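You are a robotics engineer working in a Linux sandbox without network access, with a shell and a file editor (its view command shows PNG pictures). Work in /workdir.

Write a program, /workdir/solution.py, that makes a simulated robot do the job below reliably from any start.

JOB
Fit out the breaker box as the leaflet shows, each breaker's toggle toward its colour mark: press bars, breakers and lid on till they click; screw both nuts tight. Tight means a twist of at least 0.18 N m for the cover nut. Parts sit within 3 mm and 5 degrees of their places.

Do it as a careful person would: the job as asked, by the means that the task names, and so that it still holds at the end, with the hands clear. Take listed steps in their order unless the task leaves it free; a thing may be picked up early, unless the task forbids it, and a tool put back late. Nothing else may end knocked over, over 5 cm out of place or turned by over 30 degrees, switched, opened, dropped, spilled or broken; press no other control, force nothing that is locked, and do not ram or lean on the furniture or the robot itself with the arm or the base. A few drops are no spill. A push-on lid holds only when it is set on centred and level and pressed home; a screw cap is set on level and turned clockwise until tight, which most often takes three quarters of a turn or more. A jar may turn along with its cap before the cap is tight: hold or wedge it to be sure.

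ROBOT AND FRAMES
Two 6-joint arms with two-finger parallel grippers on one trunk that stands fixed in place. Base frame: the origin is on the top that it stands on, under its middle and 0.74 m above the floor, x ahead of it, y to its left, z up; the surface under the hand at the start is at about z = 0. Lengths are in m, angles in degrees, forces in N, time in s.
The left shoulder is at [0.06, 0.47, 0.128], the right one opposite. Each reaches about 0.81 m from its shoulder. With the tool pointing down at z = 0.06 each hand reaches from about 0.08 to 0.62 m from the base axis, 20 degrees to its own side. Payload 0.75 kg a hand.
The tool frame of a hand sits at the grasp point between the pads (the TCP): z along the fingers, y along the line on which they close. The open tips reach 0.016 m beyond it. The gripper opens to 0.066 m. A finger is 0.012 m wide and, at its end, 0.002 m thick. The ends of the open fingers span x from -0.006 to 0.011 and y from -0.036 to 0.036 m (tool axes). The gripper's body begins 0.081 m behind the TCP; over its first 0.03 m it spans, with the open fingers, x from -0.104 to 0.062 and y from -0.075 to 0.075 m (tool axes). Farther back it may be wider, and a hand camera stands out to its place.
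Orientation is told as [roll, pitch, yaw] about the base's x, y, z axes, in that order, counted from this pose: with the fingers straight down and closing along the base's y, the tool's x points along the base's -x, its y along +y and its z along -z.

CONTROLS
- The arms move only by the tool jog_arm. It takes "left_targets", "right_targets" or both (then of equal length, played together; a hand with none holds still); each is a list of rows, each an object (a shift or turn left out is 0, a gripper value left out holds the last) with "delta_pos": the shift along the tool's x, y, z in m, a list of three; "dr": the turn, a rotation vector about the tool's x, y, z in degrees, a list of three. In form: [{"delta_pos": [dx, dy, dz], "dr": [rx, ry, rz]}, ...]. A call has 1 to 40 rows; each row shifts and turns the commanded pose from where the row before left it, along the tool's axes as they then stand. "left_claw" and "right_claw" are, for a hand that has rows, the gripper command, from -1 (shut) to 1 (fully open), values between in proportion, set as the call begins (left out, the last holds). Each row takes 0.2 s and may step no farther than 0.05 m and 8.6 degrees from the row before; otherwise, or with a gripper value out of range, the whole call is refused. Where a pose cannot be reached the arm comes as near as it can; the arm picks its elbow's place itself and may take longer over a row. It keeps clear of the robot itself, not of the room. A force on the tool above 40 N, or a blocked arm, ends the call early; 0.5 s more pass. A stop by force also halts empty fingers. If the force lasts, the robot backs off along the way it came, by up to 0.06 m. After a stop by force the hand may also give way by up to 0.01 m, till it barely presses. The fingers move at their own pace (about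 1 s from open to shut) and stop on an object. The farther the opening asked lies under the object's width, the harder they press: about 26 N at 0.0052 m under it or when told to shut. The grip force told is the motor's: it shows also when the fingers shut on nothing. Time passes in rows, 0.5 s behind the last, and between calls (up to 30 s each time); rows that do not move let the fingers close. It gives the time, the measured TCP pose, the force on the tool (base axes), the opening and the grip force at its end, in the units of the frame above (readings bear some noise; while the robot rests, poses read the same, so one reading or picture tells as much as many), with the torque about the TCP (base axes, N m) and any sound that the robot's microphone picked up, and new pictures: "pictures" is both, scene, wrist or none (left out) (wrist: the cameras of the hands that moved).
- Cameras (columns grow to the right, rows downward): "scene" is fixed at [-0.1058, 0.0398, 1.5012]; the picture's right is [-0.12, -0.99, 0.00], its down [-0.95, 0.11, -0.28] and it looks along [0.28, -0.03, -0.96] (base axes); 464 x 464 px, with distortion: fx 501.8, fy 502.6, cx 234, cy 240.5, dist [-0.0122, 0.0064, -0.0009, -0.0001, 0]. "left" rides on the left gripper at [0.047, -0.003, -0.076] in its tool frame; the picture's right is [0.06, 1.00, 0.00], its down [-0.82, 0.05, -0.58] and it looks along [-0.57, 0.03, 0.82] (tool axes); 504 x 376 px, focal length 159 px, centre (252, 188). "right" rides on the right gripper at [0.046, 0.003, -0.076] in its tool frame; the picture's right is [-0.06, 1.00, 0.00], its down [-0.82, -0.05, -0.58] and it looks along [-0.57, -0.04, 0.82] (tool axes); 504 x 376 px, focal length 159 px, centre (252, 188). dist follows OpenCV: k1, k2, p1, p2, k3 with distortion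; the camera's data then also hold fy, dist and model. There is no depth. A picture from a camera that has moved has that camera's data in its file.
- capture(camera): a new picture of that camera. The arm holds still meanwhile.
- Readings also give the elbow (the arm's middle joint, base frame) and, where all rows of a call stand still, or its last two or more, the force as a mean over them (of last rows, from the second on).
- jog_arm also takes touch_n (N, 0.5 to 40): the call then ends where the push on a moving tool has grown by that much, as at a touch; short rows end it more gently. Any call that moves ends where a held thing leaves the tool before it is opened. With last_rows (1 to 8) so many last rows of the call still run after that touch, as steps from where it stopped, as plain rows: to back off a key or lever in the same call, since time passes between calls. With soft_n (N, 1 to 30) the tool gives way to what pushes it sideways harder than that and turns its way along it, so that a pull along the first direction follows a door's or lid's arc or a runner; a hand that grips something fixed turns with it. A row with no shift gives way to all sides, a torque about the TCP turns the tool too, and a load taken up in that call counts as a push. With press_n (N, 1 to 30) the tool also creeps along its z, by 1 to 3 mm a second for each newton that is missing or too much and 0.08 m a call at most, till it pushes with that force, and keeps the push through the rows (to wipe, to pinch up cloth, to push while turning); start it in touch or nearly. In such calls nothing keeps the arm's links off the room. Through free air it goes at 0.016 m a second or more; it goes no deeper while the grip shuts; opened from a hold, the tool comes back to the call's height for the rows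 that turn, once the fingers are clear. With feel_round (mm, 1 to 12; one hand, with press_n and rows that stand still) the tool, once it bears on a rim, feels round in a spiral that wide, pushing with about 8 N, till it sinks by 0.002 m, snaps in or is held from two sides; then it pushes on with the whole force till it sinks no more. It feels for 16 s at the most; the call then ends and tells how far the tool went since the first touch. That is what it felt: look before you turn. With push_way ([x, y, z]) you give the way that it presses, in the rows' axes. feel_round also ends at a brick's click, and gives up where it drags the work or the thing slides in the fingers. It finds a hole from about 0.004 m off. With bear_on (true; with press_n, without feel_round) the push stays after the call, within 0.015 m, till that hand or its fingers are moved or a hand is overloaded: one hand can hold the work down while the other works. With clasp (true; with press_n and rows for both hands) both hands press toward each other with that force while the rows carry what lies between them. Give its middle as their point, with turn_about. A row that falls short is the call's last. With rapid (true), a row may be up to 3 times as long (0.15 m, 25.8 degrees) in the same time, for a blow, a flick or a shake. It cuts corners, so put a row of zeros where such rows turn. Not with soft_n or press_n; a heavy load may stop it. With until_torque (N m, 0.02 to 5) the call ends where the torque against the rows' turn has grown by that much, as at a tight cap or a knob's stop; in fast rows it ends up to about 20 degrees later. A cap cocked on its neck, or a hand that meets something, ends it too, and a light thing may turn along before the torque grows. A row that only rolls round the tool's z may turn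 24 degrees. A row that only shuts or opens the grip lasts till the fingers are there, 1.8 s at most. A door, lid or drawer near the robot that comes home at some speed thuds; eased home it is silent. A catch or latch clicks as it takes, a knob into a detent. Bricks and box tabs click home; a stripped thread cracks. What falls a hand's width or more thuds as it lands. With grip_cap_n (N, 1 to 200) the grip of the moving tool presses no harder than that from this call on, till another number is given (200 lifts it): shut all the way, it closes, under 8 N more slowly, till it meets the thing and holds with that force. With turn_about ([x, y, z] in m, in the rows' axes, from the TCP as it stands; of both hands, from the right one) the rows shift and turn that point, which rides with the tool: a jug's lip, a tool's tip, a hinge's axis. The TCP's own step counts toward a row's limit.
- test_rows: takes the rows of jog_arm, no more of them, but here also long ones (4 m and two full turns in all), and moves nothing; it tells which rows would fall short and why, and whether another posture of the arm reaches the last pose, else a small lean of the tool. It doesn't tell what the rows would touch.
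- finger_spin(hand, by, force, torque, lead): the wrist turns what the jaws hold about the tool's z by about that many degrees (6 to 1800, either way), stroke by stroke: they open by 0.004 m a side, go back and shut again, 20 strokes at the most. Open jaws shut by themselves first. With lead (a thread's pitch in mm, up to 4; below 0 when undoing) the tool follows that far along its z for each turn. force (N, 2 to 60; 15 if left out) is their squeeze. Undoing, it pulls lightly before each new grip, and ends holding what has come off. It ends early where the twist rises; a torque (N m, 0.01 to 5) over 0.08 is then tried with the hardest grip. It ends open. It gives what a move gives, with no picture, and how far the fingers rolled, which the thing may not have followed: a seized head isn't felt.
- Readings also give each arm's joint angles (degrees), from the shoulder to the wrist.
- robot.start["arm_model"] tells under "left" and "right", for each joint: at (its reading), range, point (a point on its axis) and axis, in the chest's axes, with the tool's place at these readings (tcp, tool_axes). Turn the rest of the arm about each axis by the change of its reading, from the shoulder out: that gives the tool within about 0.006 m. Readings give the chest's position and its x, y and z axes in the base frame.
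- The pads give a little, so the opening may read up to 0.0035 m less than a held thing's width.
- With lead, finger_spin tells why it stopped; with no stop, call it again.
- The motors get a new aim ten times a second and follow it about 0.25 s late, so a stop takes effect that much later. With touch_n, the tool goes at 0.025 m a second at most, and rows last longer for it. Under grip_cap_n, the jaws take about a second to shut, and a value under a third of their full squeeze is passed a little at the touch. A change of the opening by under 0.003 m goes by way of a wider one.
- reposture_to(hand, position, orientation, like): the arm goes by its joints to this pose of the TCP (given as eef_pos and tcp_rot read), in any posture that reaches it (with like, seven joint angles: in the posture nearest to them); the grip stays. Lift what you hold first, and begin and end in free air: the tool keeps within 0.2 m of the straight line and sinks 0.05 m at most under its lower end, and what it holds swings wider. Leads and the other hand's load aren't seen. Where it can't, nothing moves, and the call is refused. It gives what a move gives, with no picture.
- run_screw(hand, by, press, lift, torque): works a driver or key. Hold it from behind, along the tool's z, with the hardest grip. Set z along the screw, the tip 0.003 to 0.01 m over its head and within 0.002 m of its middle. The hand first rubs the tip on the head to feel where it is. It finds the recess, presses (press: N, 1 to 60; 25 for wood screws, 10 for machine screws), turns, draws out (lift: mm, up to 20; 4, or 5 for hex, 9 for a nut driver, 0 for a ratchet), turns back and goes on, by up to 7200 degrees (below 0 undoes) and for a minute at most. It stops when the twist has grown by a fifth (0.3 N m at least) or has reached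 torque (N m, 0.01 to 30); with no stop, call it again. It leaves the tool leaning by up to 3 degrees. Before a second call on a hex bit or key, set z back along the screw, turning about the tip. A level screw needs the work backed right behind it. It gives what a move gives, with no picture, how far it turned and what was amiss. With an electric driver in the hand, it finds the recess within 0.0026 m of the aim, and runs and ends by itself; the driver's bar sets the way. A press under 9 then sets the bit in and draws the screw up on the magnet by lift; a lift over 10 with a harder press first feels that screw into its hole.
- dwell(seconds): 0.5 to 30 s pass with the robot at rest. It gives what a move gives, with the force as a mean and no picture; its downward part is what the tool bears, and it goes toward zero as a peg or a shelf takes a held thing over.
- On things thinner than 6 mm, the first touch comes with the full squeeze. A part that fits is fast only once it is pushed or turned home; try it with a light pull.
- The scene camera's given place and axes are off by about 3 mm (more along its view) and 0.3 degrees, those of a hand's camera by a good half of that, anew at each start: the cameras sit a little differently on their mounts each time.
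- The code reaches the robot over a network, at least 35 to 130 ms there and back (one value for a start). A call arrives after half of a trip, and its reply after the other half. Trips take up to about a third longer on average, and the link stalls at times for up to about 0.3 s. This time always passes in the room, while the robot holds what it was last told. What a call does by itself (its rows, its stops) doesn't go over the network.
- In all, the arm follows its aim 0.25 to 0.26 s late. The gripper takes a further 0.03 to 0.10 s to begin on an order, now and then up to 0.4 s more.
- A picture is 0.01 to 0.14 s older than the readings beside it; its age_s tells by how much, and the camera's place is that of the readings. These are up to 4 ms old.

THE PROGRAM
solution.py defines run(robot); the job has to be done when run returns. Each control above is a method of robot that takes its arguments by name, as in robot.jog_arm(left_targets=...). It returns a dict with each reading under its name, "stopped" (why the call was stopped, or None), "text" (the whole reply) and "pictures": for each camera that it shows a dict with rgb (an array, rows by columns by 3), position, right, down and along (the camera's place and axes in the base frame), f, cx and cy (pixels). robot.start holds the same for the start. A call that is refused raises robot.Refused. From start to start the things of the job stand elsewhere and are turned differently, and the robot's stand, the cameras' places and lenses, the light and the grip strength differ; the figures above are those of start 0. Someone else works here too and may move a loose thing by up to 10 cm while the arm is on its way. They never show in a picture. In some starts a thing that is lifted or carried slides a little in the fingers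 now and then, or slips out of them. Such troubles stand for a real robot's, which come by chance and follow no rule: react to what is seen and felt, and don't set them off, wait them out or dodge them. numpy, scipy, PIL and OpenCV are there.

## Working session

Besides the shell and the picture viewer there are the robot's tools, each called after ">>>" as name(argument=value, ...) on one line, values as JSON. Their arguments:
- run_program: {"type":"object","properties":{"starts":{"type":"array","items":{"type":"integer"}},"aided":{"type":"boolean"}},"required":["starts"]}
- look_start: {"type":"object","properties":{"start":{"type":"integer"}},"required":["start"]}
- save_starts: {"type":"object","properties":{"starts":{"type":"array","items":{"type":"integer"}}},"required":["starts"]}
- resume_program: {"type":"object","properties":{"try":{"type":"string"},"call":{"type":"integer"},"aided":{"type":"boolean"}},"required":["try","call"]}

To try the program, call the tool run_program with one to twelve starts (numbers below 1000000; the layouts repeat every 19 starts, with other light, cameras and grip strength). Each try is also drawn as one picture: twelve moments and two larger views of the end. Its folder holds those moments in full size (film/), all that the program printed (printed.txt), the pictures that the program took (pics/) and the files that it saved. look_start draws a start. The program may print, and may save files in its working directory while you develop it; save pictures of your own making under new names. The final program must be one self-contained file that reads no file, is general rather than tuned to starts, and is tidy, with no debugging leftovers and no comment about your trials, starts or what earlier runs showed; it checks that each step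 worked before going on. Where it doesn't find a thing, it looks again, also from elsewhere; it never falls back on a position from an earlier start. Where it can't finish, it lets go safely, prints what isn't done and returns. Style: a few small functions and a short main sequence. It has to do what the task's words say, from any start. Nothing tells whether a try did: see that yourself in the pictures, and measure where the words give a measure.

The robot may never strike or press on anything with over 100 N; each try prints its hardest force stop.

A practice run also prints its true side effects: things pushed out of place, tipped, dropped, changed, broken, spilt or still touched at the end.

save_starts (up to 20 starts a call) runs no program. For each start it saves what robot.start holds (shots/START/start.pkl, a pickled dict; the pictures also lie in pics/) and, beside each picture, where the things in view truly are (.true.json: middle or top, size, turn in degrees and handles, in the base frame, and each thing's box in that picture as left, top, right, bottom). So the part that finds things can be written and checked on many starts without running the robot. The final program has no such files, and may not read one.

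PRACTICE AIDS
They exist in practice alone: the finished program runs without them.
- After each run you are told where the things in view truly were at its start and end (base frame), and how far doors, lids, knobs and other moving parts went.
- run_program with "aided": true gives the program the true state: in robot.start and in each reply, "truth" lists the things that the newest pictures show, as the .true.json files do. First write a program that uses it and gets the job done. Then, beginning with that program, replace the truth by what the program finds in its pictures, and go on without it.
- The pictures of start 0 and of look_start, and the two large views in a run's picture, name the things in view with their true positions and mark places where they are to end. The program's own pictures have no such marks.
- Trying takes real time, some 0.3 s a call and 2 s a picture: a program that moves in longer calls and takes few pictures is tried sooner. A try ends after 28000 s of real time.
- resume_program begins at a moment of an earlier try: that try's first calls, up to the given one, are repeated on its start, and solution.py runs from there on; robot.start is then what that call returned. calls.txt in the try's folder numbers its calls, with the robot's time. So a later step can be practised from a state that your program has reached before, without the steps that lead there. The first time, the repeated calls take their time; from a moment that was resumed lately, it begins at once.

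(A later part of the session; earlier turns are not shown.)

```bash
cd /workdir && ls && wc -l solution.py
```

```text
ba0.py
boxposes.pkl
build.py
core.py
dev.py
dev0.py
dv.py
dv2.py
ed.py
exp.py
exp2.py
exp3.py
hooks.py
lg.py
models_dev.py
mont.py
o1.txt
o2.txt
old
ov.sh
pics
play.npy
r36.sh
runs
shots
solution.py
src
start0
t1.py
t10.py
t11.py
t12.py
t13.py
t14.py
t15.py
t16.py
t17.py
t18.py
t19.py
t2.py
t20.py
t21.py
t22.py
t23.py
t24.py
t25.py
t26.py
t27.py
t28.py
t29.py
t3.py
t30.py
t31.py
t32.py
t33.py
t34.py
t35.py
t36.py
t37.py
t38.py
t39.py
t4.py
t40.py
t41.py
t42.py
t43.py
t44.py
t45.py
t46.py
t47.py
t48.py
t49.py
t5.py
t50.py
t51.py
t52.py
t53.py
t54.py
t55.py
t56.py
t57.py
t58.py
t59.py
t6.py
t60.py
t61.py
t62.py
t63.py
t64.py
t65.py
t66.py
t67.py
t68.py
t69.py
t7.py
t70.py
t71.py
t72.py
t73.py
t74.py
t75.py
t76.py
t77.py
t78.py
t79.py
t8.py
t80.py
t81.py
t9.py
tab.py
v
1767 solution.py
```

```bash
cd /workdir && cat src/h_job.py
```

```text
# ---------------------------------------------------------------- choosing how to move a part

Move = collections.namedtuple("Move", "cost thing arm grip start end final")


def stances(bench, thing, T, holds, taking):
    """For each arm and grip, the cost at which they take or leave the thing at T, and its pose as turned for that."""
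    bodies, rise = bench.obstacles(thing), 0.035 if taking else thing.kind.shape.high[2] + 0.012
    poses, costs = [T @ turn(z=yaw) for yaw in thing.kind.turns], {}
    for arm, grip in holds:
        points = grip.taking if taking else grip.leaving
        cost = [stance_cost(arm, P @ grip.tool, points, bodies, rise) + bench.reluctance(P @ grip.tool) for P in poses]
        if min(cost) < np.inf:
            costs[arm, grip] = min(cost) + grip.cost / 2, poses[np.argmin(cost)]
    return costs


def easiest(thing, starts, ends, final):
    moves = [Move(starts[hold][0] + ends[hold][0], thing, *hold, starts[hold][1], ends[hold][1], final)
             for hold in starts if hold in ends]
    return min(moves, key=lambda move: move.cost, default=Move(np.inf, thing, *[None] * 5))


def by_way_of(bench, thing, rest, holds, ends):
    """Like ends, but for leaving the thing at a free spot from which it is taken on to one of those ends."""
    costs = {}
    for spot in bench.free_spots(thing, rest):
        there = stances(bench, thing, spot, holds, True)
        onward = 1.5 + easiest(thing, there, ends, False).cost
        costs.update({hold: (cost + onward, T) for hold, (cost, T) in there.items() if cost + onward < costs.get(hold, [np.inf])[0]})
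    return costs


def plan(bench, kind, goal):
    """The easiest move that takes a part to its goal, or else to a free spot from which the rest is easier."""
    things = [thing for thing in bench.loose(kind) if bench.at_box(thing.pose, 0.0)] or bench.loose(kind)
    if not things:
        raise Mishap(f"no {kind.name} is to be seen")
    for thing in things:
        thing.pose = bench.propped(kind, thing.pose)
    holds = list(itertools.product(bench.arms, kind.grips))
    upright = [(arm, grip) for arm, grip in holds if grip.tool[2, 2] < -0.85]  # from the side, a nut's place is hard to judge
    ends = stances(bench, things[0], goal, upright if kind is NUT else holds, False)
    starts = {thing: stances(bench, thing, thing.pose, holds, True) for thing in things}
    moves = [easiest(thing, starts[thing], ends, True) for thing in starts if thing.pose[2, 2] > 0.8]
    if not any(move.cost < 4 + ends[move.arm, move.grip][0] < 9 for move in moves if move.arm):
        thing = max(starts, key=lambda thing: len(starts[thing]))
        rests = [HERE]
        if thing.pose[2, 2] <= 0.8 and kind.fallen is not None:
            rests.append(max(either_way(kind, kind.fallen), key=lambda T: T[2, :3] @ thing.pose[2, :3]))
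        for rest in rests:
            ends = by_way_of(bench, thing, rest, dict.fromkeys([*starts[thing], *ends] if len(rests) == 1 else holds), ends)
            moves.append(easiest(thing, starts[thing], ends, False))
    best = min(moves, key=lambda move: move.cost)
    if best.cost == np.inf:
        for thing in things:
            bench.strike_off(thing)
        raise Mishap(f"there is no way to take the {kind.name} to its place")
    return best


# ---------------------------------------------------------------- taking a part and letting it go

SEATED = 2.4 * MM  # a thing that is no higher over its aim has got there


def rise(arm, *heights):
    arm.follow([arm.within_reach(raised(arm.tool(), height * MM), 0.597) for height in heights])


def refit(bench, view, thing, prior):
    """Find a thing where it is expected; it is taken to lie flat unless the picture clearly says otherwise."""
    shape, bodies = thing.kind.shape, bench.bodies(thing)
    fit, others = max(((best_fit(view, shape, [thing.pose], prior, others), others) for others in (bodies, bodies + [(SHADOW, HERE)])),
                      key=lambda pair: pair[0].score)
    if fit.pose[2, 2] > 0.995:
        level = shift(*fit.pose[:3, 3]) @ turn(z=heading(fit.pose))
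        flat = Fit(view, [(shape, HERE)], level, spread(1.5, (0.4, 0.4, 2)), others, FINE)
        fit = flat if flat.score > fit.score - 0.04 else fit
    if fit.score > (0.16 if thing.kind in BARS else 0.2) and hue_error(view, shape, fit.pose, others) < 0.25:
        thing.pose = fit.pose
        return fit.score
    return 0.0


def inspect(bench, arm, thing):
    """Look closely at a thing and its neighbours before reaching in between them."""
    view = arm.look()
    score = refit(bench, view, thing, spread(4, 4))
    if not score:
        bench.strike_off(thing)
        bench.setbacks.append(arm.tool())
        raise Mishap(f"the {thing.kind.name} is not where it was")
    for T in either_way(thing.kind, thing.pose)[1:]:
        if best_fit(view, thing.kind.shape, [T], spread(1, 1), bench.bodies(thing)).score > score + 0.02:
            thing.pose = T
            return False
    for other in bench.things:
        if other is not thing and not other.step and apart(other.pose, thing.pose)[0] < 0.07:
            refit(bench, view, other, spread(3, 3))
    return True


def check_hold(bench, arm, view, margin):
    """See how the thing lies in the hand now; gives how far it has slid. A new hold must fit better by margin."""
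    others, across = bench.bodies(arm.load), arm.tool()[:3, 1]
    axes = np.kron(np.eye(2), np.c_[np.cross(across, UP), across, UP])
    same, near, lower = (
        Fit(view, [(arm.load.kind.shape, HERE)], arm.load.pose, axes @ spread((aside, 0.6, down), (0.6, tilt, 0.6)) @ axes.T, others, passes)
        for aside, down, tilt, passes in ((0.05, 0.05, 0.1, FINE), (2.5, 2.5, 3.0, FINE), (2.5, 8.0, 2.0, COARSE_TO_FINE)))
    before, fit = arm.hold, lower if lower.score > near.score + 0.05 and lower.pose[2, 3] < same.pose[2, 3] else near
    if fit.score > max(0.22, same.score + margin):
        arm.hold = inv(arm.tool()) @ fit.pose
    return np.linalg.norm(place(arm.hold @ inv(before), PAD) - PAD)


def pick_up(bench, move):
    """Take the thing; False if a close look shows that the move has to be planned anew."""
    arm, thing, grip = move.arm, move.thing, move.grip
    thing.pose, others = move.start, bench.obstacles(thing)
    overs = [arm.within_reach(raised(thing.pose @ grip.tool, height)) for height in (0.05, 0.07, 0.09)]
    bench.go(arm, max(overs, key=lambda T: clearance(place(T, grip.taking), others, 0.012)), grip.opening)
    if not inspect(bench, arm, thing):
        return False
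    if clearance(place(thing.pose @ grip.tool, grip.taking), [body for body in bench.bodies(thing) if body[0] not in SUPPORTS]) < 0:
        return False
    for height in (arm.tool()[2, 3] - (thing.pose @ grip.tool)[2, 3], 0.022):
        over = arm.within_reach(raised(thing.pose @ grip.tool, height), 0.597)
        arm.move(over, 0.012)
    arm.settle(over, 1.2 * MM, 2)
    if not refit(bench, arm.look(), thing, spread(1.5, 1.5)):
        bench.strike_off(thing)
        raise Mishap(f"the {thing.kind.name} is not where it was")
    T = thing.pose @ grip.tool
    arm.follow(line(arm.tool(), raised(T, 0.015), 0.004, 3) + line(raised(T, 0.015), raised(T, 0.004), 0.006, 3))
    if arm.tool()[2, 3] > T[2, 3] + MM:
        arm.move(T, 0.003)
    arm.grip(0)
    aside = step_between(inv(grip.tool), inv(arm.tool()) @ thing.pose) * [1, 0, 1, 0, 1, 0]
    thing.home = thing.pose
    arm.load, arm.hold, arm.width = thing, nudged(inv(grip.tool), aside), grip.width
    rise(arm, 0, 3, 7, 11, 16, 25, 37, 50)
    if check_hold(bench, arm, arm.look(), -0.05) > 7 * MM:
        raise Mishap(f"the {thing.kind.name} has slid in the fingers")
    return True


def let_go(arm, gap):
    thing, arm.load = arm.load, None
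    thing.pose = arm.tool() @ arm.hold
    arm.grip(gap)
    if arm.gap > gap + MM:  # the fingers have slipped down round something wider
        arm.grip(arm.gap + 3 * MM)
    rise(arm, 3, 8, 15, 25, 40)


def sink(bench, arm, aim, latches=False):
    """Lower the thing in short stages till it clicks or comes to a stand; gives its height over the aim."""
    def height():
        return (arm.tool() @ arm.hold)[2, 3] - aim[2, 3]

    def snapped():
        return latches and "snap" in bench.clicks(since)

    since = len(bench.sounds)
    while True:
        lower = max(height() - 7 * MM, -MM)
        T = arm.carrying(raised(aim, lower))
        arm.follow(line(arm.tool(), T, 0.0015, 3), 1, touching=True)
        if height() > lower + 3 * MM and not snapped():
            arm.follow([T] * 2, 1, pushes=[3, 4], touching=True)
        for pushes in ([5, 9, 12], [15, 18]):
            if latches and height() < SEATED and not snapped():
                arm.follow([T] * len(pushes), 1, pushes=pushes, touching=True)
        if snapped() and height() < 12 * MM:
            return 0.0
        if height() < SEATED or height() > lower + 3 * MM:
            return max(height(), SEATED * latches)


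def set_down(bench, arm, spot):
    bench.go(arm, arm.carrying(raised(spot, 0.035)))
    if arm.load.kind is COMB:  # it stands only in the slots of its holder
        with contextlib.suppress(Mishap):
            feel_in(bench, arm, Step(COMB, (0, 0, 0), 9), spot)
    else:
        arm.move(arm.carrying(raised(spot, 0.013)), 0.008)
        if sink(bench, arm, raised(spot, -2 * MM)) > 0.012 and spot is not arm.load.home:
            bench.setbacks.append(arm.tool())
            raise Mishap(f"the {arm.load.kind.name} cannot be set down there")
    arm.relax()
    let_go(arm, arm.width + 0.01)


# ---------------------------------------------------------------- putting a part in and making it fast

# Where to feel for an opening, one try after the other: x and y in mm, yaw in degrees.
PECKS = [(0, 0, 0), (0, 0, 0), (0.9, 0, 0), (-0.9, 0, 0), (0, 1, 0), (0, -1, 0), (0.3, 2, 0.4), (-0.3, -2, -0.4),
         (1.5, -1, 0), (-1.5, 1, 0), (1.5, 1, -0.3), (-1.5, -1, 0.3), (0, -2.8, 0), (0, 2.8, 0)]


def take_aim(bench, arm, margin):
    """Sight the box, and see whether the thing has slid in the fingers."""
    view = arm.look()
    bench.sight_box(arm, view)
    check_hold(bench, arm, view, margin)


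def feel_in(bench, arm, step, goal):
    """Set the thing into its place; where it is held up, lift it a little and try beside. True if it has clicked."""
    height, latches = step.rim, step.kind.button is not None
    for count, (x, y, yaw) in enumerate(PECKS):
        aim = shift(x * MM, y * MM + step.aside) @ goal @ turn(z=yaw)
        over = arm.carrying(raised(aim, height + 0.0035))
        arm.move(over, 0.004)
        arm.settle(over, 0.8 * MM if step.aside else 0.5 * MM, 4)
        height = sink(bench, arm, aim, latches)
        if height < SEATED or (height < step.rim / 2 and count > 1 and not step.lane):
            return latches and height < SEATED
        arm.relax()
        arm.move(arm.carrying(raised(aim, height + 0.007)), 0.004)
        if count % 3 == 0:
            take_aim(bench, arm, 0.07)
        height = min(height, step.rim)
    bench.setbacks.append(arm.tool())
    raise Mishap(f"the {step.kind.name} does not go in")


def insert(bench, arm, step, goal):
    """Put the thing in; one that clicks is let go under pressure, so that the fingers do not pry it out again."""
    thing, lane = arm.load, shift(y=step.lane) @ goal
    over = raised(lane, step.kind.shape.high[2] + 0.012)
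    bench.go(arm, arm.carrying(over))
    take_aim(bench, arm, 0.045)
    arm.settle(arm.carrying(raised(over, -0.004)), MM, 3)
    arm.move(arm.carrying(raised(lane, step.rim + 0.009)), 0.007)
    take_aim(bench, arm, 0.12)
    thing.clicked = feel_in(bench, arm, step, goal)
    if not thing.clicked or step.kind in BARS:  # under pressure the fingers would slip down round a bar's socket
        arm.relax()
    thing.step = step
    try:
        let_go(arm, arm.width + 5 * MM)
    finally:
        thing.pose = goal


def put_in(bench, step):
    """Fetch a part, by way of a free spot if need be, and put it in."""
    goal = bench.box @ step.seat
    for _ in range(5):
        move = plan(bench, step.kind, goal)
        if move.final and move.thing.kind is COVER:  # it will hide the box, so the arm learns that place beforehand
            bench.go(move.arm, raised(move.end @ move.grip.tool, 0.05), FULL_GAP)
            bench.sight_box(move.arm, move.arm.look())
        if pick_up(bench, move):
            if move.final:
                return insert(bench, move.arm, step, move.end)
            set_down(bench, move.arm, move.end)
    raise Mishap(f"the {step.kind.name} cannot be taken as it has to be")


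def look_at_seat(bench, arm, thing, play=0.0, within=3 * MM):
    """The pose at which a thing is seen in its place, or up to play below; one that is elsewhere counts as loose."""
    step, thing.step, seat = thing.step, None, raised(thing.pose, -play / 2)
    for _ in range(3):
        view = arm.look()
        if thing.kind is not COVER:
            bench.sight_box(arm, view)
        fit = best_fit(view, thing.kind.shape, [seat], spread((2, 2, 2 + play / 4 / MM), 1.5), bench.bodies(thing))
        error = np.abs(step_between(seat, fit.pose))
        if fit.score > 0.2 and (error < np.r_[within, within, 2.5 * MM + play / 2, np.radians([5] * 3)]).all():
            thing.step = step
            return fit.pose
        bench.go(arm, arm.within_reach(raised(arm.tool(), 0.01) @ turn(z=-40 * np.sign(arm.q[5])) @ shift(-0.01)))
    thing.pose = fit.pose
    raise Mishap(f"the {thing.kind.name} does not sit in its place")


def press(bench, thing, harder):
    """Press a part down with the shut fingertips, with growing force till it clicks; gives the clicks."""
    point, bodies = place(thing.pose, MM * np.array(thing.kind.button)), bench.obstacles(thing)
    ways = [(arm, shift(*point) @ turn(x=lean) @ turn(z=yaw) @ DOWN @ shift(*-TIP))
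            for arm in bench.arms for yaw in (0, 180) for lean in range(-30, 31, 6)]
    costs = [stance_cost(arm, T, hand_points(0), bodies, 0.03) + (arm is not bench.busy) + 20 * abs(T[1, 2]) for arm, T in ways]
    if min(costs) == np.inf:
        return []
    arm, T = ways[np.argmin(costs)]
    bench.go(arm, raised(T, 0.028), FULL_GAP / 2)
    if not bench.sight_box(arm, arm.look()):
        raise Mishap("the box is not where it was")
    arm.move(raised(T, 0.018), 0.004, gap=0)
    arm.settle(raised(T, 0.014), 1.2 * MM, 3)
    arm.move(raised(T, 0.007), 0.004)
    since = len(bench.sounds)
    for push in (3, 6 + harder) if thing.step.lane else (12, 18 + harder):
        if "snap" not in bench.clicks(since):
            arm.nod(T[2, 3], push)
    arm.nod(T[2, 3] + 0.012)
    arm.move(raised(T, 0.028), 0.008)
    return bench.clicks(since)


def make_fast(bench, thing):
    """While a latch is open, press the parts that have one: first those nearest to the last work or the last pop."""
    def nearest(to):
        return sorted((other for other in ([thing] if thing.kind is LID else bench.things) if other.step and other.kind.button),
                      key=lambda other: apart(other.pose, to.pose)[0] * (1 if other.step.lane else 5))

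    presses = 0
    for harder in (0, 4, 8):
        suspects = nearest(thing)
        if suspects[0] is thing and thing.clicked:
            suspects.append(suspects.pop(0))
        while suspects and bench.open_latches() > 0 and presses < 50:
            suspect, presses = suspects.pop(0), presses + 1
            if "pop" in press(bench, suspect, harder):
                suspects = list(dict.fromkeys(nearest(suspect)[:3] + suspects))
    if bench.open_latches() > 0:
        if thing.kind.button:
            bench.go(bench.busy, bench.busy.within_reach(raised(thing.pose, thing.kind.shape.high[2] + 0.05) @ DOWN), FULL_GAP)
            look_at_seat(bench, bench.busy, thing, within=1.4 * MM)
        print(f"Not done: a latch near the {thing.kind.name} has not been heard to take.")
        bench.miscount += bench.open_latches()


STROKE, NUT_GAP = 310, 0.04


def twist(arm, T, angle, step, torque):
    """One clockwise stroke on a nut from T on, and back with the fingers open; True if the nut withstood the torque."""
    arm.settle(T, 1.2 * MM, 2, 1.5)
    for _ in range(3):
        if arm.tool()[2, 3] > T[2, 3] + 1.5 * MM:
            arm.move(T, 0.003)
    arm.grip(0)
    stopped = abs(arm.gap - 0.023) < 0.003 and arm.roll(angle, step, touching=True, until_torque=torque)
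    if abs(arm.gap - 0.023) >= 0.003:
        raise Mishap("the fingers have no hold on the nut")
    arm.grip(NUT_GAP)
    arm.roll(-STROKE / 2 - np.degrees(arm.q[5]), 23)
    return bool(stopped) and "torque" in stopped


def screw_down(bench, nut):
    """Turn a nut till it withstands a twist well above the one asked for; False if a latch lets go before that."""
    arm = min(bench.arms, key=lambda arm: arm.stretch(nut.pose))
    T = shift(*nut.pose[:3, 3] + (25 * MM - NUT_RUN) * UP) @ DOWN
    T = T @ turn(z=-STROKE / 2 - np.degrees(arm.joints(T)[5]))
    bench.go(arm, raised(T, 0.03), FULL_GAP)
    T = shift(*look_at_seat(bench, arm, nut, NUT_RUN)[:2, 3] - nut.pose[:2, 3]) @ T
    bench.go(arm, raised(T, 0.022), NUT_GAP)
    arm.settle(raised(T, 0.017), 0.7 * MM, 3)
    arm.move(T, 0.005)
    for _ in range(16):
        tight = twist(arm, T @ shift(-1.5 * MM), STROKE, 23, 0.15) and twist(arm, T @ shift(-3.5 * MM), 60, 4, 0.27)
        if tight or bench.open_latches() > 0:
            break
    else:
        raise Mishap("the nut does not get tight")
    arm.move(raised(T, 0.03), 0.008)
    arm.grip(FULL_GAP)
    if tight and look_at_seat(bench, arm, nut, NUT_RUN, 8 * MM)[2, 3] > nut.pose[2, 3] - NUT_RUN / 2:
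        raise Mishap("the nut is stuck above the cover")
    return tight


def fit_part(bench, step):
    """Put a part in, unless it is in already, and make it fast."""
    if not any(thing.step is step for thing in bench.things):
        put_in(bench, step)
    thing = next(thing for thing in bench.things if thing.step is step)
    if step.kind is NUT:
        while not screw_down(bench, thing):
            make_fast(bench, thing)
        thing.pose = raised(bench.box @ step.seat, -NUT_RUN)
    elif not step.kind.button:
        bench.busy.grip(FULL_GAP)
        look_at_seat(bench, bench.busy, thing)
    make_fast(bench, thing)


# ---------------------------------------------------------------- the job

def get_clear(bench):
    """Put down what is still held and take the hand away; gives the point where it was."""
    arm = bench.busy or bench.arms[0]
    point, thing = arm.tool()[:3, 3], arm.load
    if thing and arm.holds():
        set_down(bench, arm, thing.home)
    else:
        if thing:
            bench.things.remove(thing)
            bench.spilt |= bench.at_box(arm.tool(), 0.06)
        arm.load = None
        arm.grip(arm.gap + 0.006)
        rise(arm, 3, 8, 15, 25, 40, 60)
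    return point


def do_step(bench, step):
    bench.setbacks.clear()
    for attempt in range(12):
        try:
            if attempt:
                bench.take_stock(get_clear(bench))
            return fit_part(bench, step)
        except Mishap as mishap:
            print(f"Mishap: {mishap}.")
    raise Mishap(f"the {step.kind.name} could not be fitted")


def run(robot):
    bench, steps = Bench(robot), list(STEPS)
    try:
        bench.find_box()
        for arm in bench.arms:
            bench.calibrate(arm)
        bench.take_stock()
        while steps:
            do_step(bench, steps[0])
            steps.pop(0)
    except (Mishap, robot.Refused) as mishap:
        print(f"Stopped: {mishap}. Not done: {', '.join(step.kind.name for step in steps)}.")
        with contextlib.suppress(Mishap, robot.Refused):
            get_clear(bench)
    with contextlib.suppress(Mishap, robot.Refused):
        bench.park()
```

```bash
cd /workdir && cat src/e_arm.py src/f_plan.py
```

```text
# ---------------------------------------------------------------- an arm that learns its own errors

# What is learnt: joint offsets, joint slack, sag of shoulder and elbow, camera mount, place of the base.
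OFFSETS, SLACK, SAG, MOUNT, BASE = slice(0, 6), slice(6, 12), slice(12, 14), slice(14, 20), slice(20, 23)
DOUBT = np.r_[np.radians([2, 1.5, 2, 3, 3, 3, .05, .06, .12, .1, .12, .15, .5, .5]),
              [1.3 * MM] * 3, np.radians([.25] * 3), 7 * MM, 7 * MM, 1 * MM]
SLIDING = np.r_[np.radians(0.03), np.zeros(19), MM, MM, 0.3 * MM]  # how the errors change as the box slides by 1 mm
FINGER = MM * np.array([(11, 0, 14), (0.5, 0, 14), (11, 2.5, 14), (0.5, 2.5, 14), (-21, 7, -62), (-21, 24, -62),
                        (20, 5, -42), (20, 22, -42)])
KNUCKLE = MM * np.array([(x, y, z) for x, z in ((21, -42), (28, -47), (29, -62), (20, -80), (-16, -80), (-16, -62))
                         for y in (7, 25)])
FULL_GAP = 0.066
GIVE = np.radians([0.1, 0.2, 0.1, 0.6, 0.6, 0.6])  # how far each joint yields to 1 N m


class Mishap(Exception):
    """Something did not go as it should."""


class Arm:
    """Poses are true tool poses in the frame in which the box is known."""

    def __init__(self, robot, name, sounds):
        start = robot.start
        self.robot, self.name, self.sounds = robot, name, sounds
        self.load, self.hold, self.width = None, None, 0.0  # the thing held, its pose in the tool's frame, its width
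        self.shoulder = np.add(start["arm_model"][name]["point"][1], start["chest position"])
        self.side = np.sign(self.shoulder[1])
        self.errors, self.doubt = np.zeros(len(DOUBT)), np.diag(DOUBT ** 2)
        self.play = np.zeros(6)  # how far each joint's command lies beyond its reading in free air
        self.strain = np.zeros(6)  # and how much farther while the tool pushes
        self.mount = shift(46.5 * MM, -2.9 * MM * self.side, -75.4 * MM) @ turn(-35.1, 0, 90 - 3.45 * self.side)
        self.read(start)

    def read(self, reply):
        self.reply, self.gap = reply, reply[self.name + "_finger_gap"]
        self.sounds.append(reply.get("heard") or "")
        read = shift(*reply[self.name + "_eef_pos"]) @ turn(*reply[self.name + "_tcp_rot"]) @ DOWN
        self.q = joints_for(self.shoulder, read)

    # -- calibration

    @staticmethod
    def joint_errors(q, errors):
        levers = np.array([0.6 * np.sin(q[1] + 0.2) + 0.4 * np.cos(q[1] + q[2]), np.cos(q[1] + q[2])]) - 0.8
        return errors[OFFSETS] + errors[SLACK] + np.r_[0, errors[SAG] * levers, 0, 0, 0]

    def tool(self, errors=None):
        errors = self.errors if errors is None else errors
        return chain(self.shoulder + errors[BASE], self.q + self.joint_errors(self.q, errors))[-1]

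    def camera(self, errors=None):
        errors = self.errors if errors is None else errors
        return self.tool(errors) @ nudged(self.mount, errors[MOUNT])

    def joints(self, T):
        """The readings at which the tool truly is at T."""
        q = joints_for(self.shoulder + self.errors[BASE], T)
        return q - self.joint_errors(q - self.errors[OFFSETS], self.errors)

    def look(self):
        reply = self.robot.capture(camera=self.name)
        self.sounds.append(reply.get("heard") or "")
        return self.aim(View(reply["pictures"][self.name]))

    def aim(self, view):
        """Give a picture the camera's pose and blank out the fingers."""
        view.pose, view.hidden = self.camera(), np.zeros_like(view.hidden)
        for side, piece in itertools.product((-1, 1), (FINGER, KNUCKLE)):
            uv, _ = view.project(place(self.tool(), (piece + [0, self.gap / 2, 0]) * [1, side, 1]))
            cv2.fillConvexPoly(view.hidden, cv2.convexHull(uv.clip(-3000, 3000).round().astype(np.int32)), 1)
        view.hidden = cv2.dilate(view.hidden, np.ones((7, 7)))
        return view

    def sight_rates(self, origin):
        """How a fixed frame seems to move, in this camera's picture, for each error of the arm."""
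        camera = self.camera()
        return np.array([step_between(origin, camera @ inv(self.camera(self.errors + d)) @ origin)
                         for d in np.eye(len(DOUBT)) * 1e-5]).T / 1e-5

    def learn(self, rates, step, cov):
        """Kalman update from the posterior (step, cov) of a fit whose prior came from these rates."""
        prior = rates @ self.doubt @ rates.T
        gain = self.doubt @ rates.T @ np.linalg.inv(prior)
        self.errors = self.errors + gain @ step
        self.doubt = self.doubt - gain @ (prior - cov) @ gain.T

    def forget_slack(self, moved):
        kept = np.ones(len(DOUBT))
        kept[SLACK] = np.exp(-np.degrees(np.abs(moved).max()) / 25)
        self.errors = self.errors * kept
        self.doubt = self.doubt * np.outer(kept, kept) + np.diag((1 - kept ** 2) * DOUBT ** 2)

    # -- motion

    def play_limits(self, q):
        """The play at which each joint starts to move backward, and forward, against its friction."""
        radius = np.hypot(*chain(np.zeros(3), q)[4][:2, 3])
        return (np.radians([-0.15, 0.35 - 4.9 * radius, -0.5, -0.15, -0.3, -0.2]),
                np.radians([0.15, 0.15, 0.5, 0.15, 0.25, 0.2]))

    def jog(self, commands, touching=False, gap=None, **options):
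        """Send commanded poses as rows and keep track of the play; only a touching move may be stopped."""
        before, rows = self.q, [inv(A) @ B for A, B in zip([self.command()] + commands, commands)]
        if gap is not None:
            options[self.name + "_claw"] = float(np.clip(2 * gap / FULL_GAP - 1, -1, 1))
        options[self.name + "_targets"] = [
            {"delta_pos": D[:3, 3].round(7).tolist(),
             "dr": Rotation.from_matrix(D[:3, :3]).as_rotvec(degrees=True).round(5).tolist()} for D in rows]
        self.read(self.robot.jog_arm(**options))
        stopped, beyond = self.reply["stopped"], joints_for(self.shoulder, commands[-1]) - self.q
        self.play = np.clip(beyond, *self.play_limits(self.q)) * (not stopped)
        self.strain = (beyond - self.play) * (touching and not stopped)
        self.forget_slack(self.q - before)
        if self.load and not self.holds():
            raise Mishap(f"the {self.load.kind.name} is no longer held as it was")
        if stopped and not touching:
            raise Mishap(stopped)
        return stopped

    def command(self):
        return chain(self.shoulder, self.q + self.play + self.strain)[-1]

    def commands_along(self, poses, pushes):
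        """Commanded poses that take the tool through these poses while it pushes down with these forces."""
        q, play, commands = self.q, self.play, []
        for T, push in zip(poses, pushes):
            goal = self.joints(T)
            backward, forward = self.play_limits(goal)
            share = np.clip(np.abs(goal - q) / np.radians(0.1), 0, 1)
            q, play = goal, play + share * (np.where(goal > q, forward, backward) - play)
            commands.append(chain(self.shoulder, q + play - push * GIVE * jacobian(self.shoulder, q)[2])[-1])
        return commands

    def follow(self, poses, rest=0, pushes=0.0, **options):
        commands = []
        for command in self.commands_along(poses, np.ones(len(poses)) * pushes):
            commands += line(commands[-1] if commands else self.command(), command, 0.048, 8.4)
        commands += commands[-1:] * rest
        while len(commands) > 40:
            self.jog(commands[:36], **options)
            commands = line(self.command(), commands[36], 0.048, 8.4) + commands[37:]
        return self.jog(commands, **options)

    def move(self, T, step=0.03, **options):
        return self.follow(line(self.tool(), T, step, 7), **options)

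    def settle(self, T, within=0.5 * MM, tries=6, tilt=0.6):
        """Creep up on T until the readings say that the tool is there, or a little below."""
        tolerance = np.r_[within, within, 2 * MM, np.radians([tilt] * 3)]
        for _ in range(tries):
            short = T[2, 3] - self.tool()[2, 3]
            aim = raised(T, -short) if 0 < short < 4 * MM else T
            error = step_between(self.tool(), aim) / tolerance
            if np.abs(error).max() < 1:
                return True
            rates = jacobian(self.shoulder, self.q) / tolerance[:, None]
            steps = np.linalg.solve(rates.T @ rates + np.eye(6) / np.radians(0.3) ** 2, rates.T @ error)
            self.follow([nudged(self.tool(), rates @ steps * tolerance)] if np.abs(error).max() < 3 else [aim])
        return False

    def relax(self):
        """Stop pushing, without leaving the place."""
        self.jog(line(self.command(), chain(self.shoulder, self.q + self.play / 2)[-1], 0.02, 4))

    def nod(self, height, push=0.0):
        """Push down at a height, or without a push rise to it, by the shoulder alone: that drags nothing sideways."""
        lever, q = jacobian(self.shoulder, self.q)[2, 1], self.q + self.play + self.strain
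        q[1] = self.q[1] + (height - self.tool()[2, 3]) / lever + self.play_limits(self.q)[push > 0][1] - push * GIVE[1] * lever
        commands = line(self.command(), chain(self.shoulder, q)[-1], 0.003 if push else 0.008, 3)
        self.jog(commands + commands[-1:], touching=push > 0)

    def roll(self, angle, step, **options):
        """Turn the wrist alone; positive is clockwise from above."""
        turns = np.linspace(0, angle, int(abs(angle) / step) + 2)[1:]
        return self.jog([self.command() @ turn(z=a) for a in turns], **options)

    def grip(self, gap):
        self.jog([self.command()] * 3, touching=True, gap=gap)

    def holds(self):
        return min(-5 * MM, -0.15 * self.width) < self.gap + MM - self.width < 3.5 * MM and self.gap > 2 * MM

    def carrying(self, T):
        """The tool's pose at which the thing held is at T."""
        return T @ inv(self.hold)

    def crossing(self, A, B):
        """A way from A to B round the shoulder, on which the wrist rolls the way that its range allows."""
        ends = []
        for P in (A, B):
            (x, y, z), q = P[:3, 3] - self.shoulder, np.degrees(self.joints(P))
            lean = unit(np.cross(-UP, P[:3, 2])) * np.arccos(np.clip(-P[2, 2], -1, 1))
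            yaw = heading(nudged(P, np.r_[0, 0, 0, -lean]) @ inv(DOWN))
            ends.append(np.r_[np.hypot(x, y), np.arctan2(y, x), z, lean, yaw + 360 * np.round((q[0] - q[5] - yaw) / 360)])
        change = ends[1] - ends[0]
        length = np.linalg.norm(change[:3] * [1, (ends[0][0] + ends[1][0]) / 2, 1])
        count = int(max(length / 0.03, np.hypot(np.degrees(np.linalg.norm(change[3:6])), change[6]) / 7)) + 1
        return [nudged(turn(z=yaw) @ DOWN, np.r_[self.shoulder + [r * np.cos(a), r * np.sin(a), z], lean])
                for r, a, z, *lean, yaw in np.linspace(*ends, count + 1)]

    def stretch(self, T):
        return np.linalg.norm(T[:3, 3] - HAND * T[:3, 2] - self.shoulder)

    def within_reach(self, T, limit=0.59):
        """T, leant away from the shoulder as far as it takes to reach it."""
        axis = unit(np.cross(T[:3, 2], T[:3, 3] - self.shoulder))
        for _ in range(45):
            if self.stretch(T) <= limit:
                break
            T = nudged(T, np.r_[0, 0, 0, np.radians(1) * axis])
        return T


def line(A, B, step, angle):
    """Poses from A (left out) to B, no farther apart than step and angle."""
    distance, turned = apart(A, B)
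    count = int(max(distance / step, turned / angle)) + 1
    return [nudged(A, step_between(A, B) * (k + 1) / count) for k in range(count)]


# ---------------------------------------------------------------- room for the hand

def cloud(x, y, z, spacing):
    """Points on the faces of a cuboid given by ranges in mm."""
    axes = [np.linspace(a, b, int(np.ceil((b - a) / spacing)) + 1) for a, b in (x, y, z)]
    grid = np.stack(np.meshgrid(*axes), -1).reshape(-1, 3)
    return MM * grid[((grid == grid.min(0)) | (grid == grid.max(0))).any(1)]


FINGER_POINTS = np.concatenate([cloud((-1 - 20 * k, 10 + 13 * k), (5 * k, 2.5 + 20 * k), (16 - 66 * k,) * 2, 6 + 10 * k)
                                for k in (0, 0.06, 0.12, 0.2, 0.3, 0.42, 0.55, 0.7, 0.85, 1, 1.2)])
HAND_POINTS = np.concatenate([cloud((-22, 26), (-75, 75), (-100, -81), 15), cloud((-104, -30), (-24, 24), (-135, -98), 15),
                              cloud((36, 62), (-12, 12), (-90, -70), 12), cloud((-25, 28), (-32, 32), (-230, -100), 25)])
BALL = np.r_[np.eye(3), -np.eye(3)]


def hand_points(*gaps):
    fingers = np.concatenate([FINGER_POINTS + [0, gap / 2, 0] for gap in gaps])
    return np.concatenate([fingers, fingers * [1, -1, 1], HAND_POINTS])


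def elbow_points(arm, T):
    """Points round the elbow and the bend of the upper arm, with the tool at T."""
    _, upper_arm, elbow, *_ = chain(arm.shoulder, arm.joints(T))
    return np.r_[elbow[:3, 3] + 0.05 * BALL, place(upper_arm, UPPER_ARM[1] * UP) + 0.038 * BALL]


def clearance(points, bodies, enough=0.02):
    """How near the points come to one of the bodies."""
    least, middle = enough, points.mean(0)
    radius = np.linalg.norm(points - middle, axis=1).max() + enough
    for shape, T in bodies:
        back = inv(T)
        centre = place(back, middle)
        if np.linalg.norm(centre - np.clip(centre, shape.low, shape.high)) < radius:
            local = place(back, points)
            local = local[np.all((local > shape.low - enough) & (local < shape.high + enough), 1)]
            if len(local):
                least = min(least, np.maximum.reduceat(local @ shape.normals.T - shape.offsets, shape.firsts, 1).min())
    return least


def awkwardness(arm, T):
    """0 for a pose that is easy for the arm, infinite for one out of reach."""
    stretch = arm.stretch(T)
    if stretch > 0.595 or T[2, 2] > -0.55:
        return np.inf
    q = arm.joints(T)
    if (q < JOINT_RANGE[0] + 0.1).any() or (q > JOINT_RANGE[1] - 0.1).any() or q[4] < 0.3 or abs(q[3]) > 1.6:
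        return np.inf
    return (max(0.0, stretch - 0.55) / 0.03) ** 2 + (max(0.0, abs(q[5]) - 2.4) / 0.4) ** 2


def stance_cost(arm, T, points, bodies, rise):
    """The cost of standing at T among the bodies, and of rising from there."""
    cost = awkwardness(arm, T)
    if cost < np.inf:
        cost += 0.3 * awkwardness(arm, raised(T, rise))
    if cost < np.inf:
        room = clearance(np.r_[place(T, points), elbow_points(arm, raised(T, 0.08))], bodies)
        cost += np.inf if room < 0.5 * MM else (4 * MM / room) ** 2 + (np.degrees(np.arccos(-0.999999 * T[2, 2])) / 35) ** 2
    return cost


# ---------------------------------------------------------------- kinds of parts, and the leaflet's steps

PAD = MM * np.array([4.5, 0.0, 11.0])  # between the pads, just behind the fingertips, in the tool's frame
TIP = MM * np.array([4.5, 0.0, 16.0])  # the end of the shut fingers


class Grip:
    """The tool's pose in a part's frame; sizes in mm, low being the height of the lowest fingertip."""

    def __init__(self, low, yaw, lean, aside, width, spare, cost, frame):
        height = low + 5 * np.cos(np.radians(lean)) + 5.5 * abs(np.sin(np.radians(lean)))
        self.tool = frame @ turn(z=yaw) @ shift(aside * MM, 0, height * MM) @ turn(y=lean) @ DOWN @ shift(*-PAD)
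        self.width, self.opening = width * MM, min(FULL_GAP, (width + 2 * spare) * MM)
        self.cost = cost + 0.1 * abs(aside)
        self.taking, self.leaving = hand_points(self.opening, self.width), hand_points(self.width + 5 * MM, self.width)


LEANS = (*range(-50, 51, 5), -105, -90, -75, -60, 60, 75, 90, 105)


def grips(low, width, spare, yaws=(90,), asides=(0,), cost=0.0, leans=LEANS, frame=HERE):
    return [Grip(low, *way, width, spare, cost, frame) for way in itertools.product(yaws, leans, asides)]


class Kind:
    """turns are the yaws that leave a part the same; fallen tips it on its side; button is where it is pressed (mm)."""

    def __init__(self, name, shape, holds, turns=(0, 180), fallen=None, button=None):
        self.name, self.shape, self.turns, self.fallen, self.button = name, shape, turns, fallen, button
        self.points = cloud(*np.c_[shape.low, shape.high] / MM, 15)
        self.grips = [g for g in holds if clearance(place(g.tool, hand_points(g.opening)), [(shape, np.eye(4))]) > 3 * MM]


BAR_GRIPS = grips(12.5, 12, 6) + grips(12.5, 12, 2.7, cost=3.0) + grips(4, 56, 5, (0,), (-3, 0, 3), 2.0)
BREAKER_GRIPS = grips(48, 45, 8, (90, -90), (-2, 0, 2)) + [
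    grip for x, side in itertools.product((-36, 36), (-90, 90))  # by one end, for a breaker that lies hemmed in
    for grip in grips(-2, 44, 7, (0, 180), cost=4.0, leans=(-20, 0, 20), frame=shift(x * MM, 0, 22 * MM) @ turn(x=side))]
BARS = [Kind(name + " bar", bar_shape(*colours), BAR_GRIPS, fallen=turn(y=90), button=(0, 0, 23.4))
        for name, *colours in (("earth", (30, 80, 28), (80, 135, 70)), ("neutral", (32, 52, 105), (65, 100, 165)))]
BREAKERS = {colour: Kind(name + " breaker", breaker_shape(colour), BREAKER_GRIPS, (0,), turn(x=90), (6, 0, 65.5))
            for name, colour in (("yellow", YELLOW), ("red", RED), ("blue", BLUE))}
MAIN = Kind("main block", breaker_shape(WHITE, (-9.1, 9.1)), BREAKER_GRIPS, (0,), turn(x=90), (6, 0, 65.5))
COMB = Kind("comb", comb_shape(), grips(13, 6, 6))
COVER = Kind("cover", cover_shape(), grips(61, 52.4, 7))
NUT = Kind("nut", nut_shape(), grips(4, 25, 8) + grips(7.5, 25, 8, leans=(-140, -130, 130, 140)), range(0, 360, 30), turn(x=90))
LID = Kind("lid", lid_shape(), grips(10.5, 12, 6), button=(0, 0, 22.6))
KINDS = [COVER, COMB, *BREAKERS.values(), MAIN, LID, *BARS, NUT]  # the plainest first
LOOK_ALIKES = [BARS, list(BREAKERS.values())]
NUT_RUN = 6.5 * MM  # from where a nut comes to rest on its stud down to the cover


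class Step:
    """A part's seat in the box and the height over it at which the part first meets the box, in mm.

    To spare its neighbour, a part on the rail comes down in a lane beside its seat and is set on a little aside."""

    def __init__(self, kind, seat, rim, lane=0.0, aside=0.0):
        self.kind, self.seat = kind, shift(*MM * np.array(seat))
        self.rim, self.lane, self.aside = rim * MM, lane * MM, aside * MM


STEPS = [Step(BARS[0], (-68, 50, 4), 5), Step(BARS[1], (-68, -50, 4), 5),
         Step(MAIN, (0, 3.5 * PITCH, RAIL_SEAT), 4.6, -3, -1.4),
         *(Step(BREAKERS[mark], (0, (2 - k) * PITCH, RAIL_SEAT), 4.6, -3, -1.4) for k, mark in enumerate(MARKS[:-1])),
         Step(BREAKERS[MARKS[-1]], (0, -4 * PITCH, RAIL_SEAT), 21.8, -3),
         Step(COMB, (40, 0, RAIL_SEAT + 33.6), 10),
         Step(COVER, (0, 0, COVER_SEAT), 18.4),
         *(Step(NUT, (0, y, COVER_SEAT + 57.6 + NUT_RUN / MM), 8.4) for y in (STUD_Y, -STUD_Y)),
         Step(LID, (0, 0, COVER_SEAT + 65.4), 7.2)]


class Thing:
    """A part that has been found; home is where it was last taken from, step where it has been put in."""

    def __init__(self, kind, T):
        self.kind, self.pose, self.home, self.step, self.clicked = kind, T, T, None, False

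    def overlaps(self, kind, T):
        """Whether a part of that kind at T would be in the same room as this one."""
        middle = (kind.shape.low + kind.shape.high) / 2
        core = place(inv(self.pose) @ T, middle + np.concatenate([share * (kind.points - middle) for share in (0.2, 0.6)]))
        return np.all((core > self.kind.shape.low) & (core < self.kind.shape.high), 1).mean() > 0.15
```

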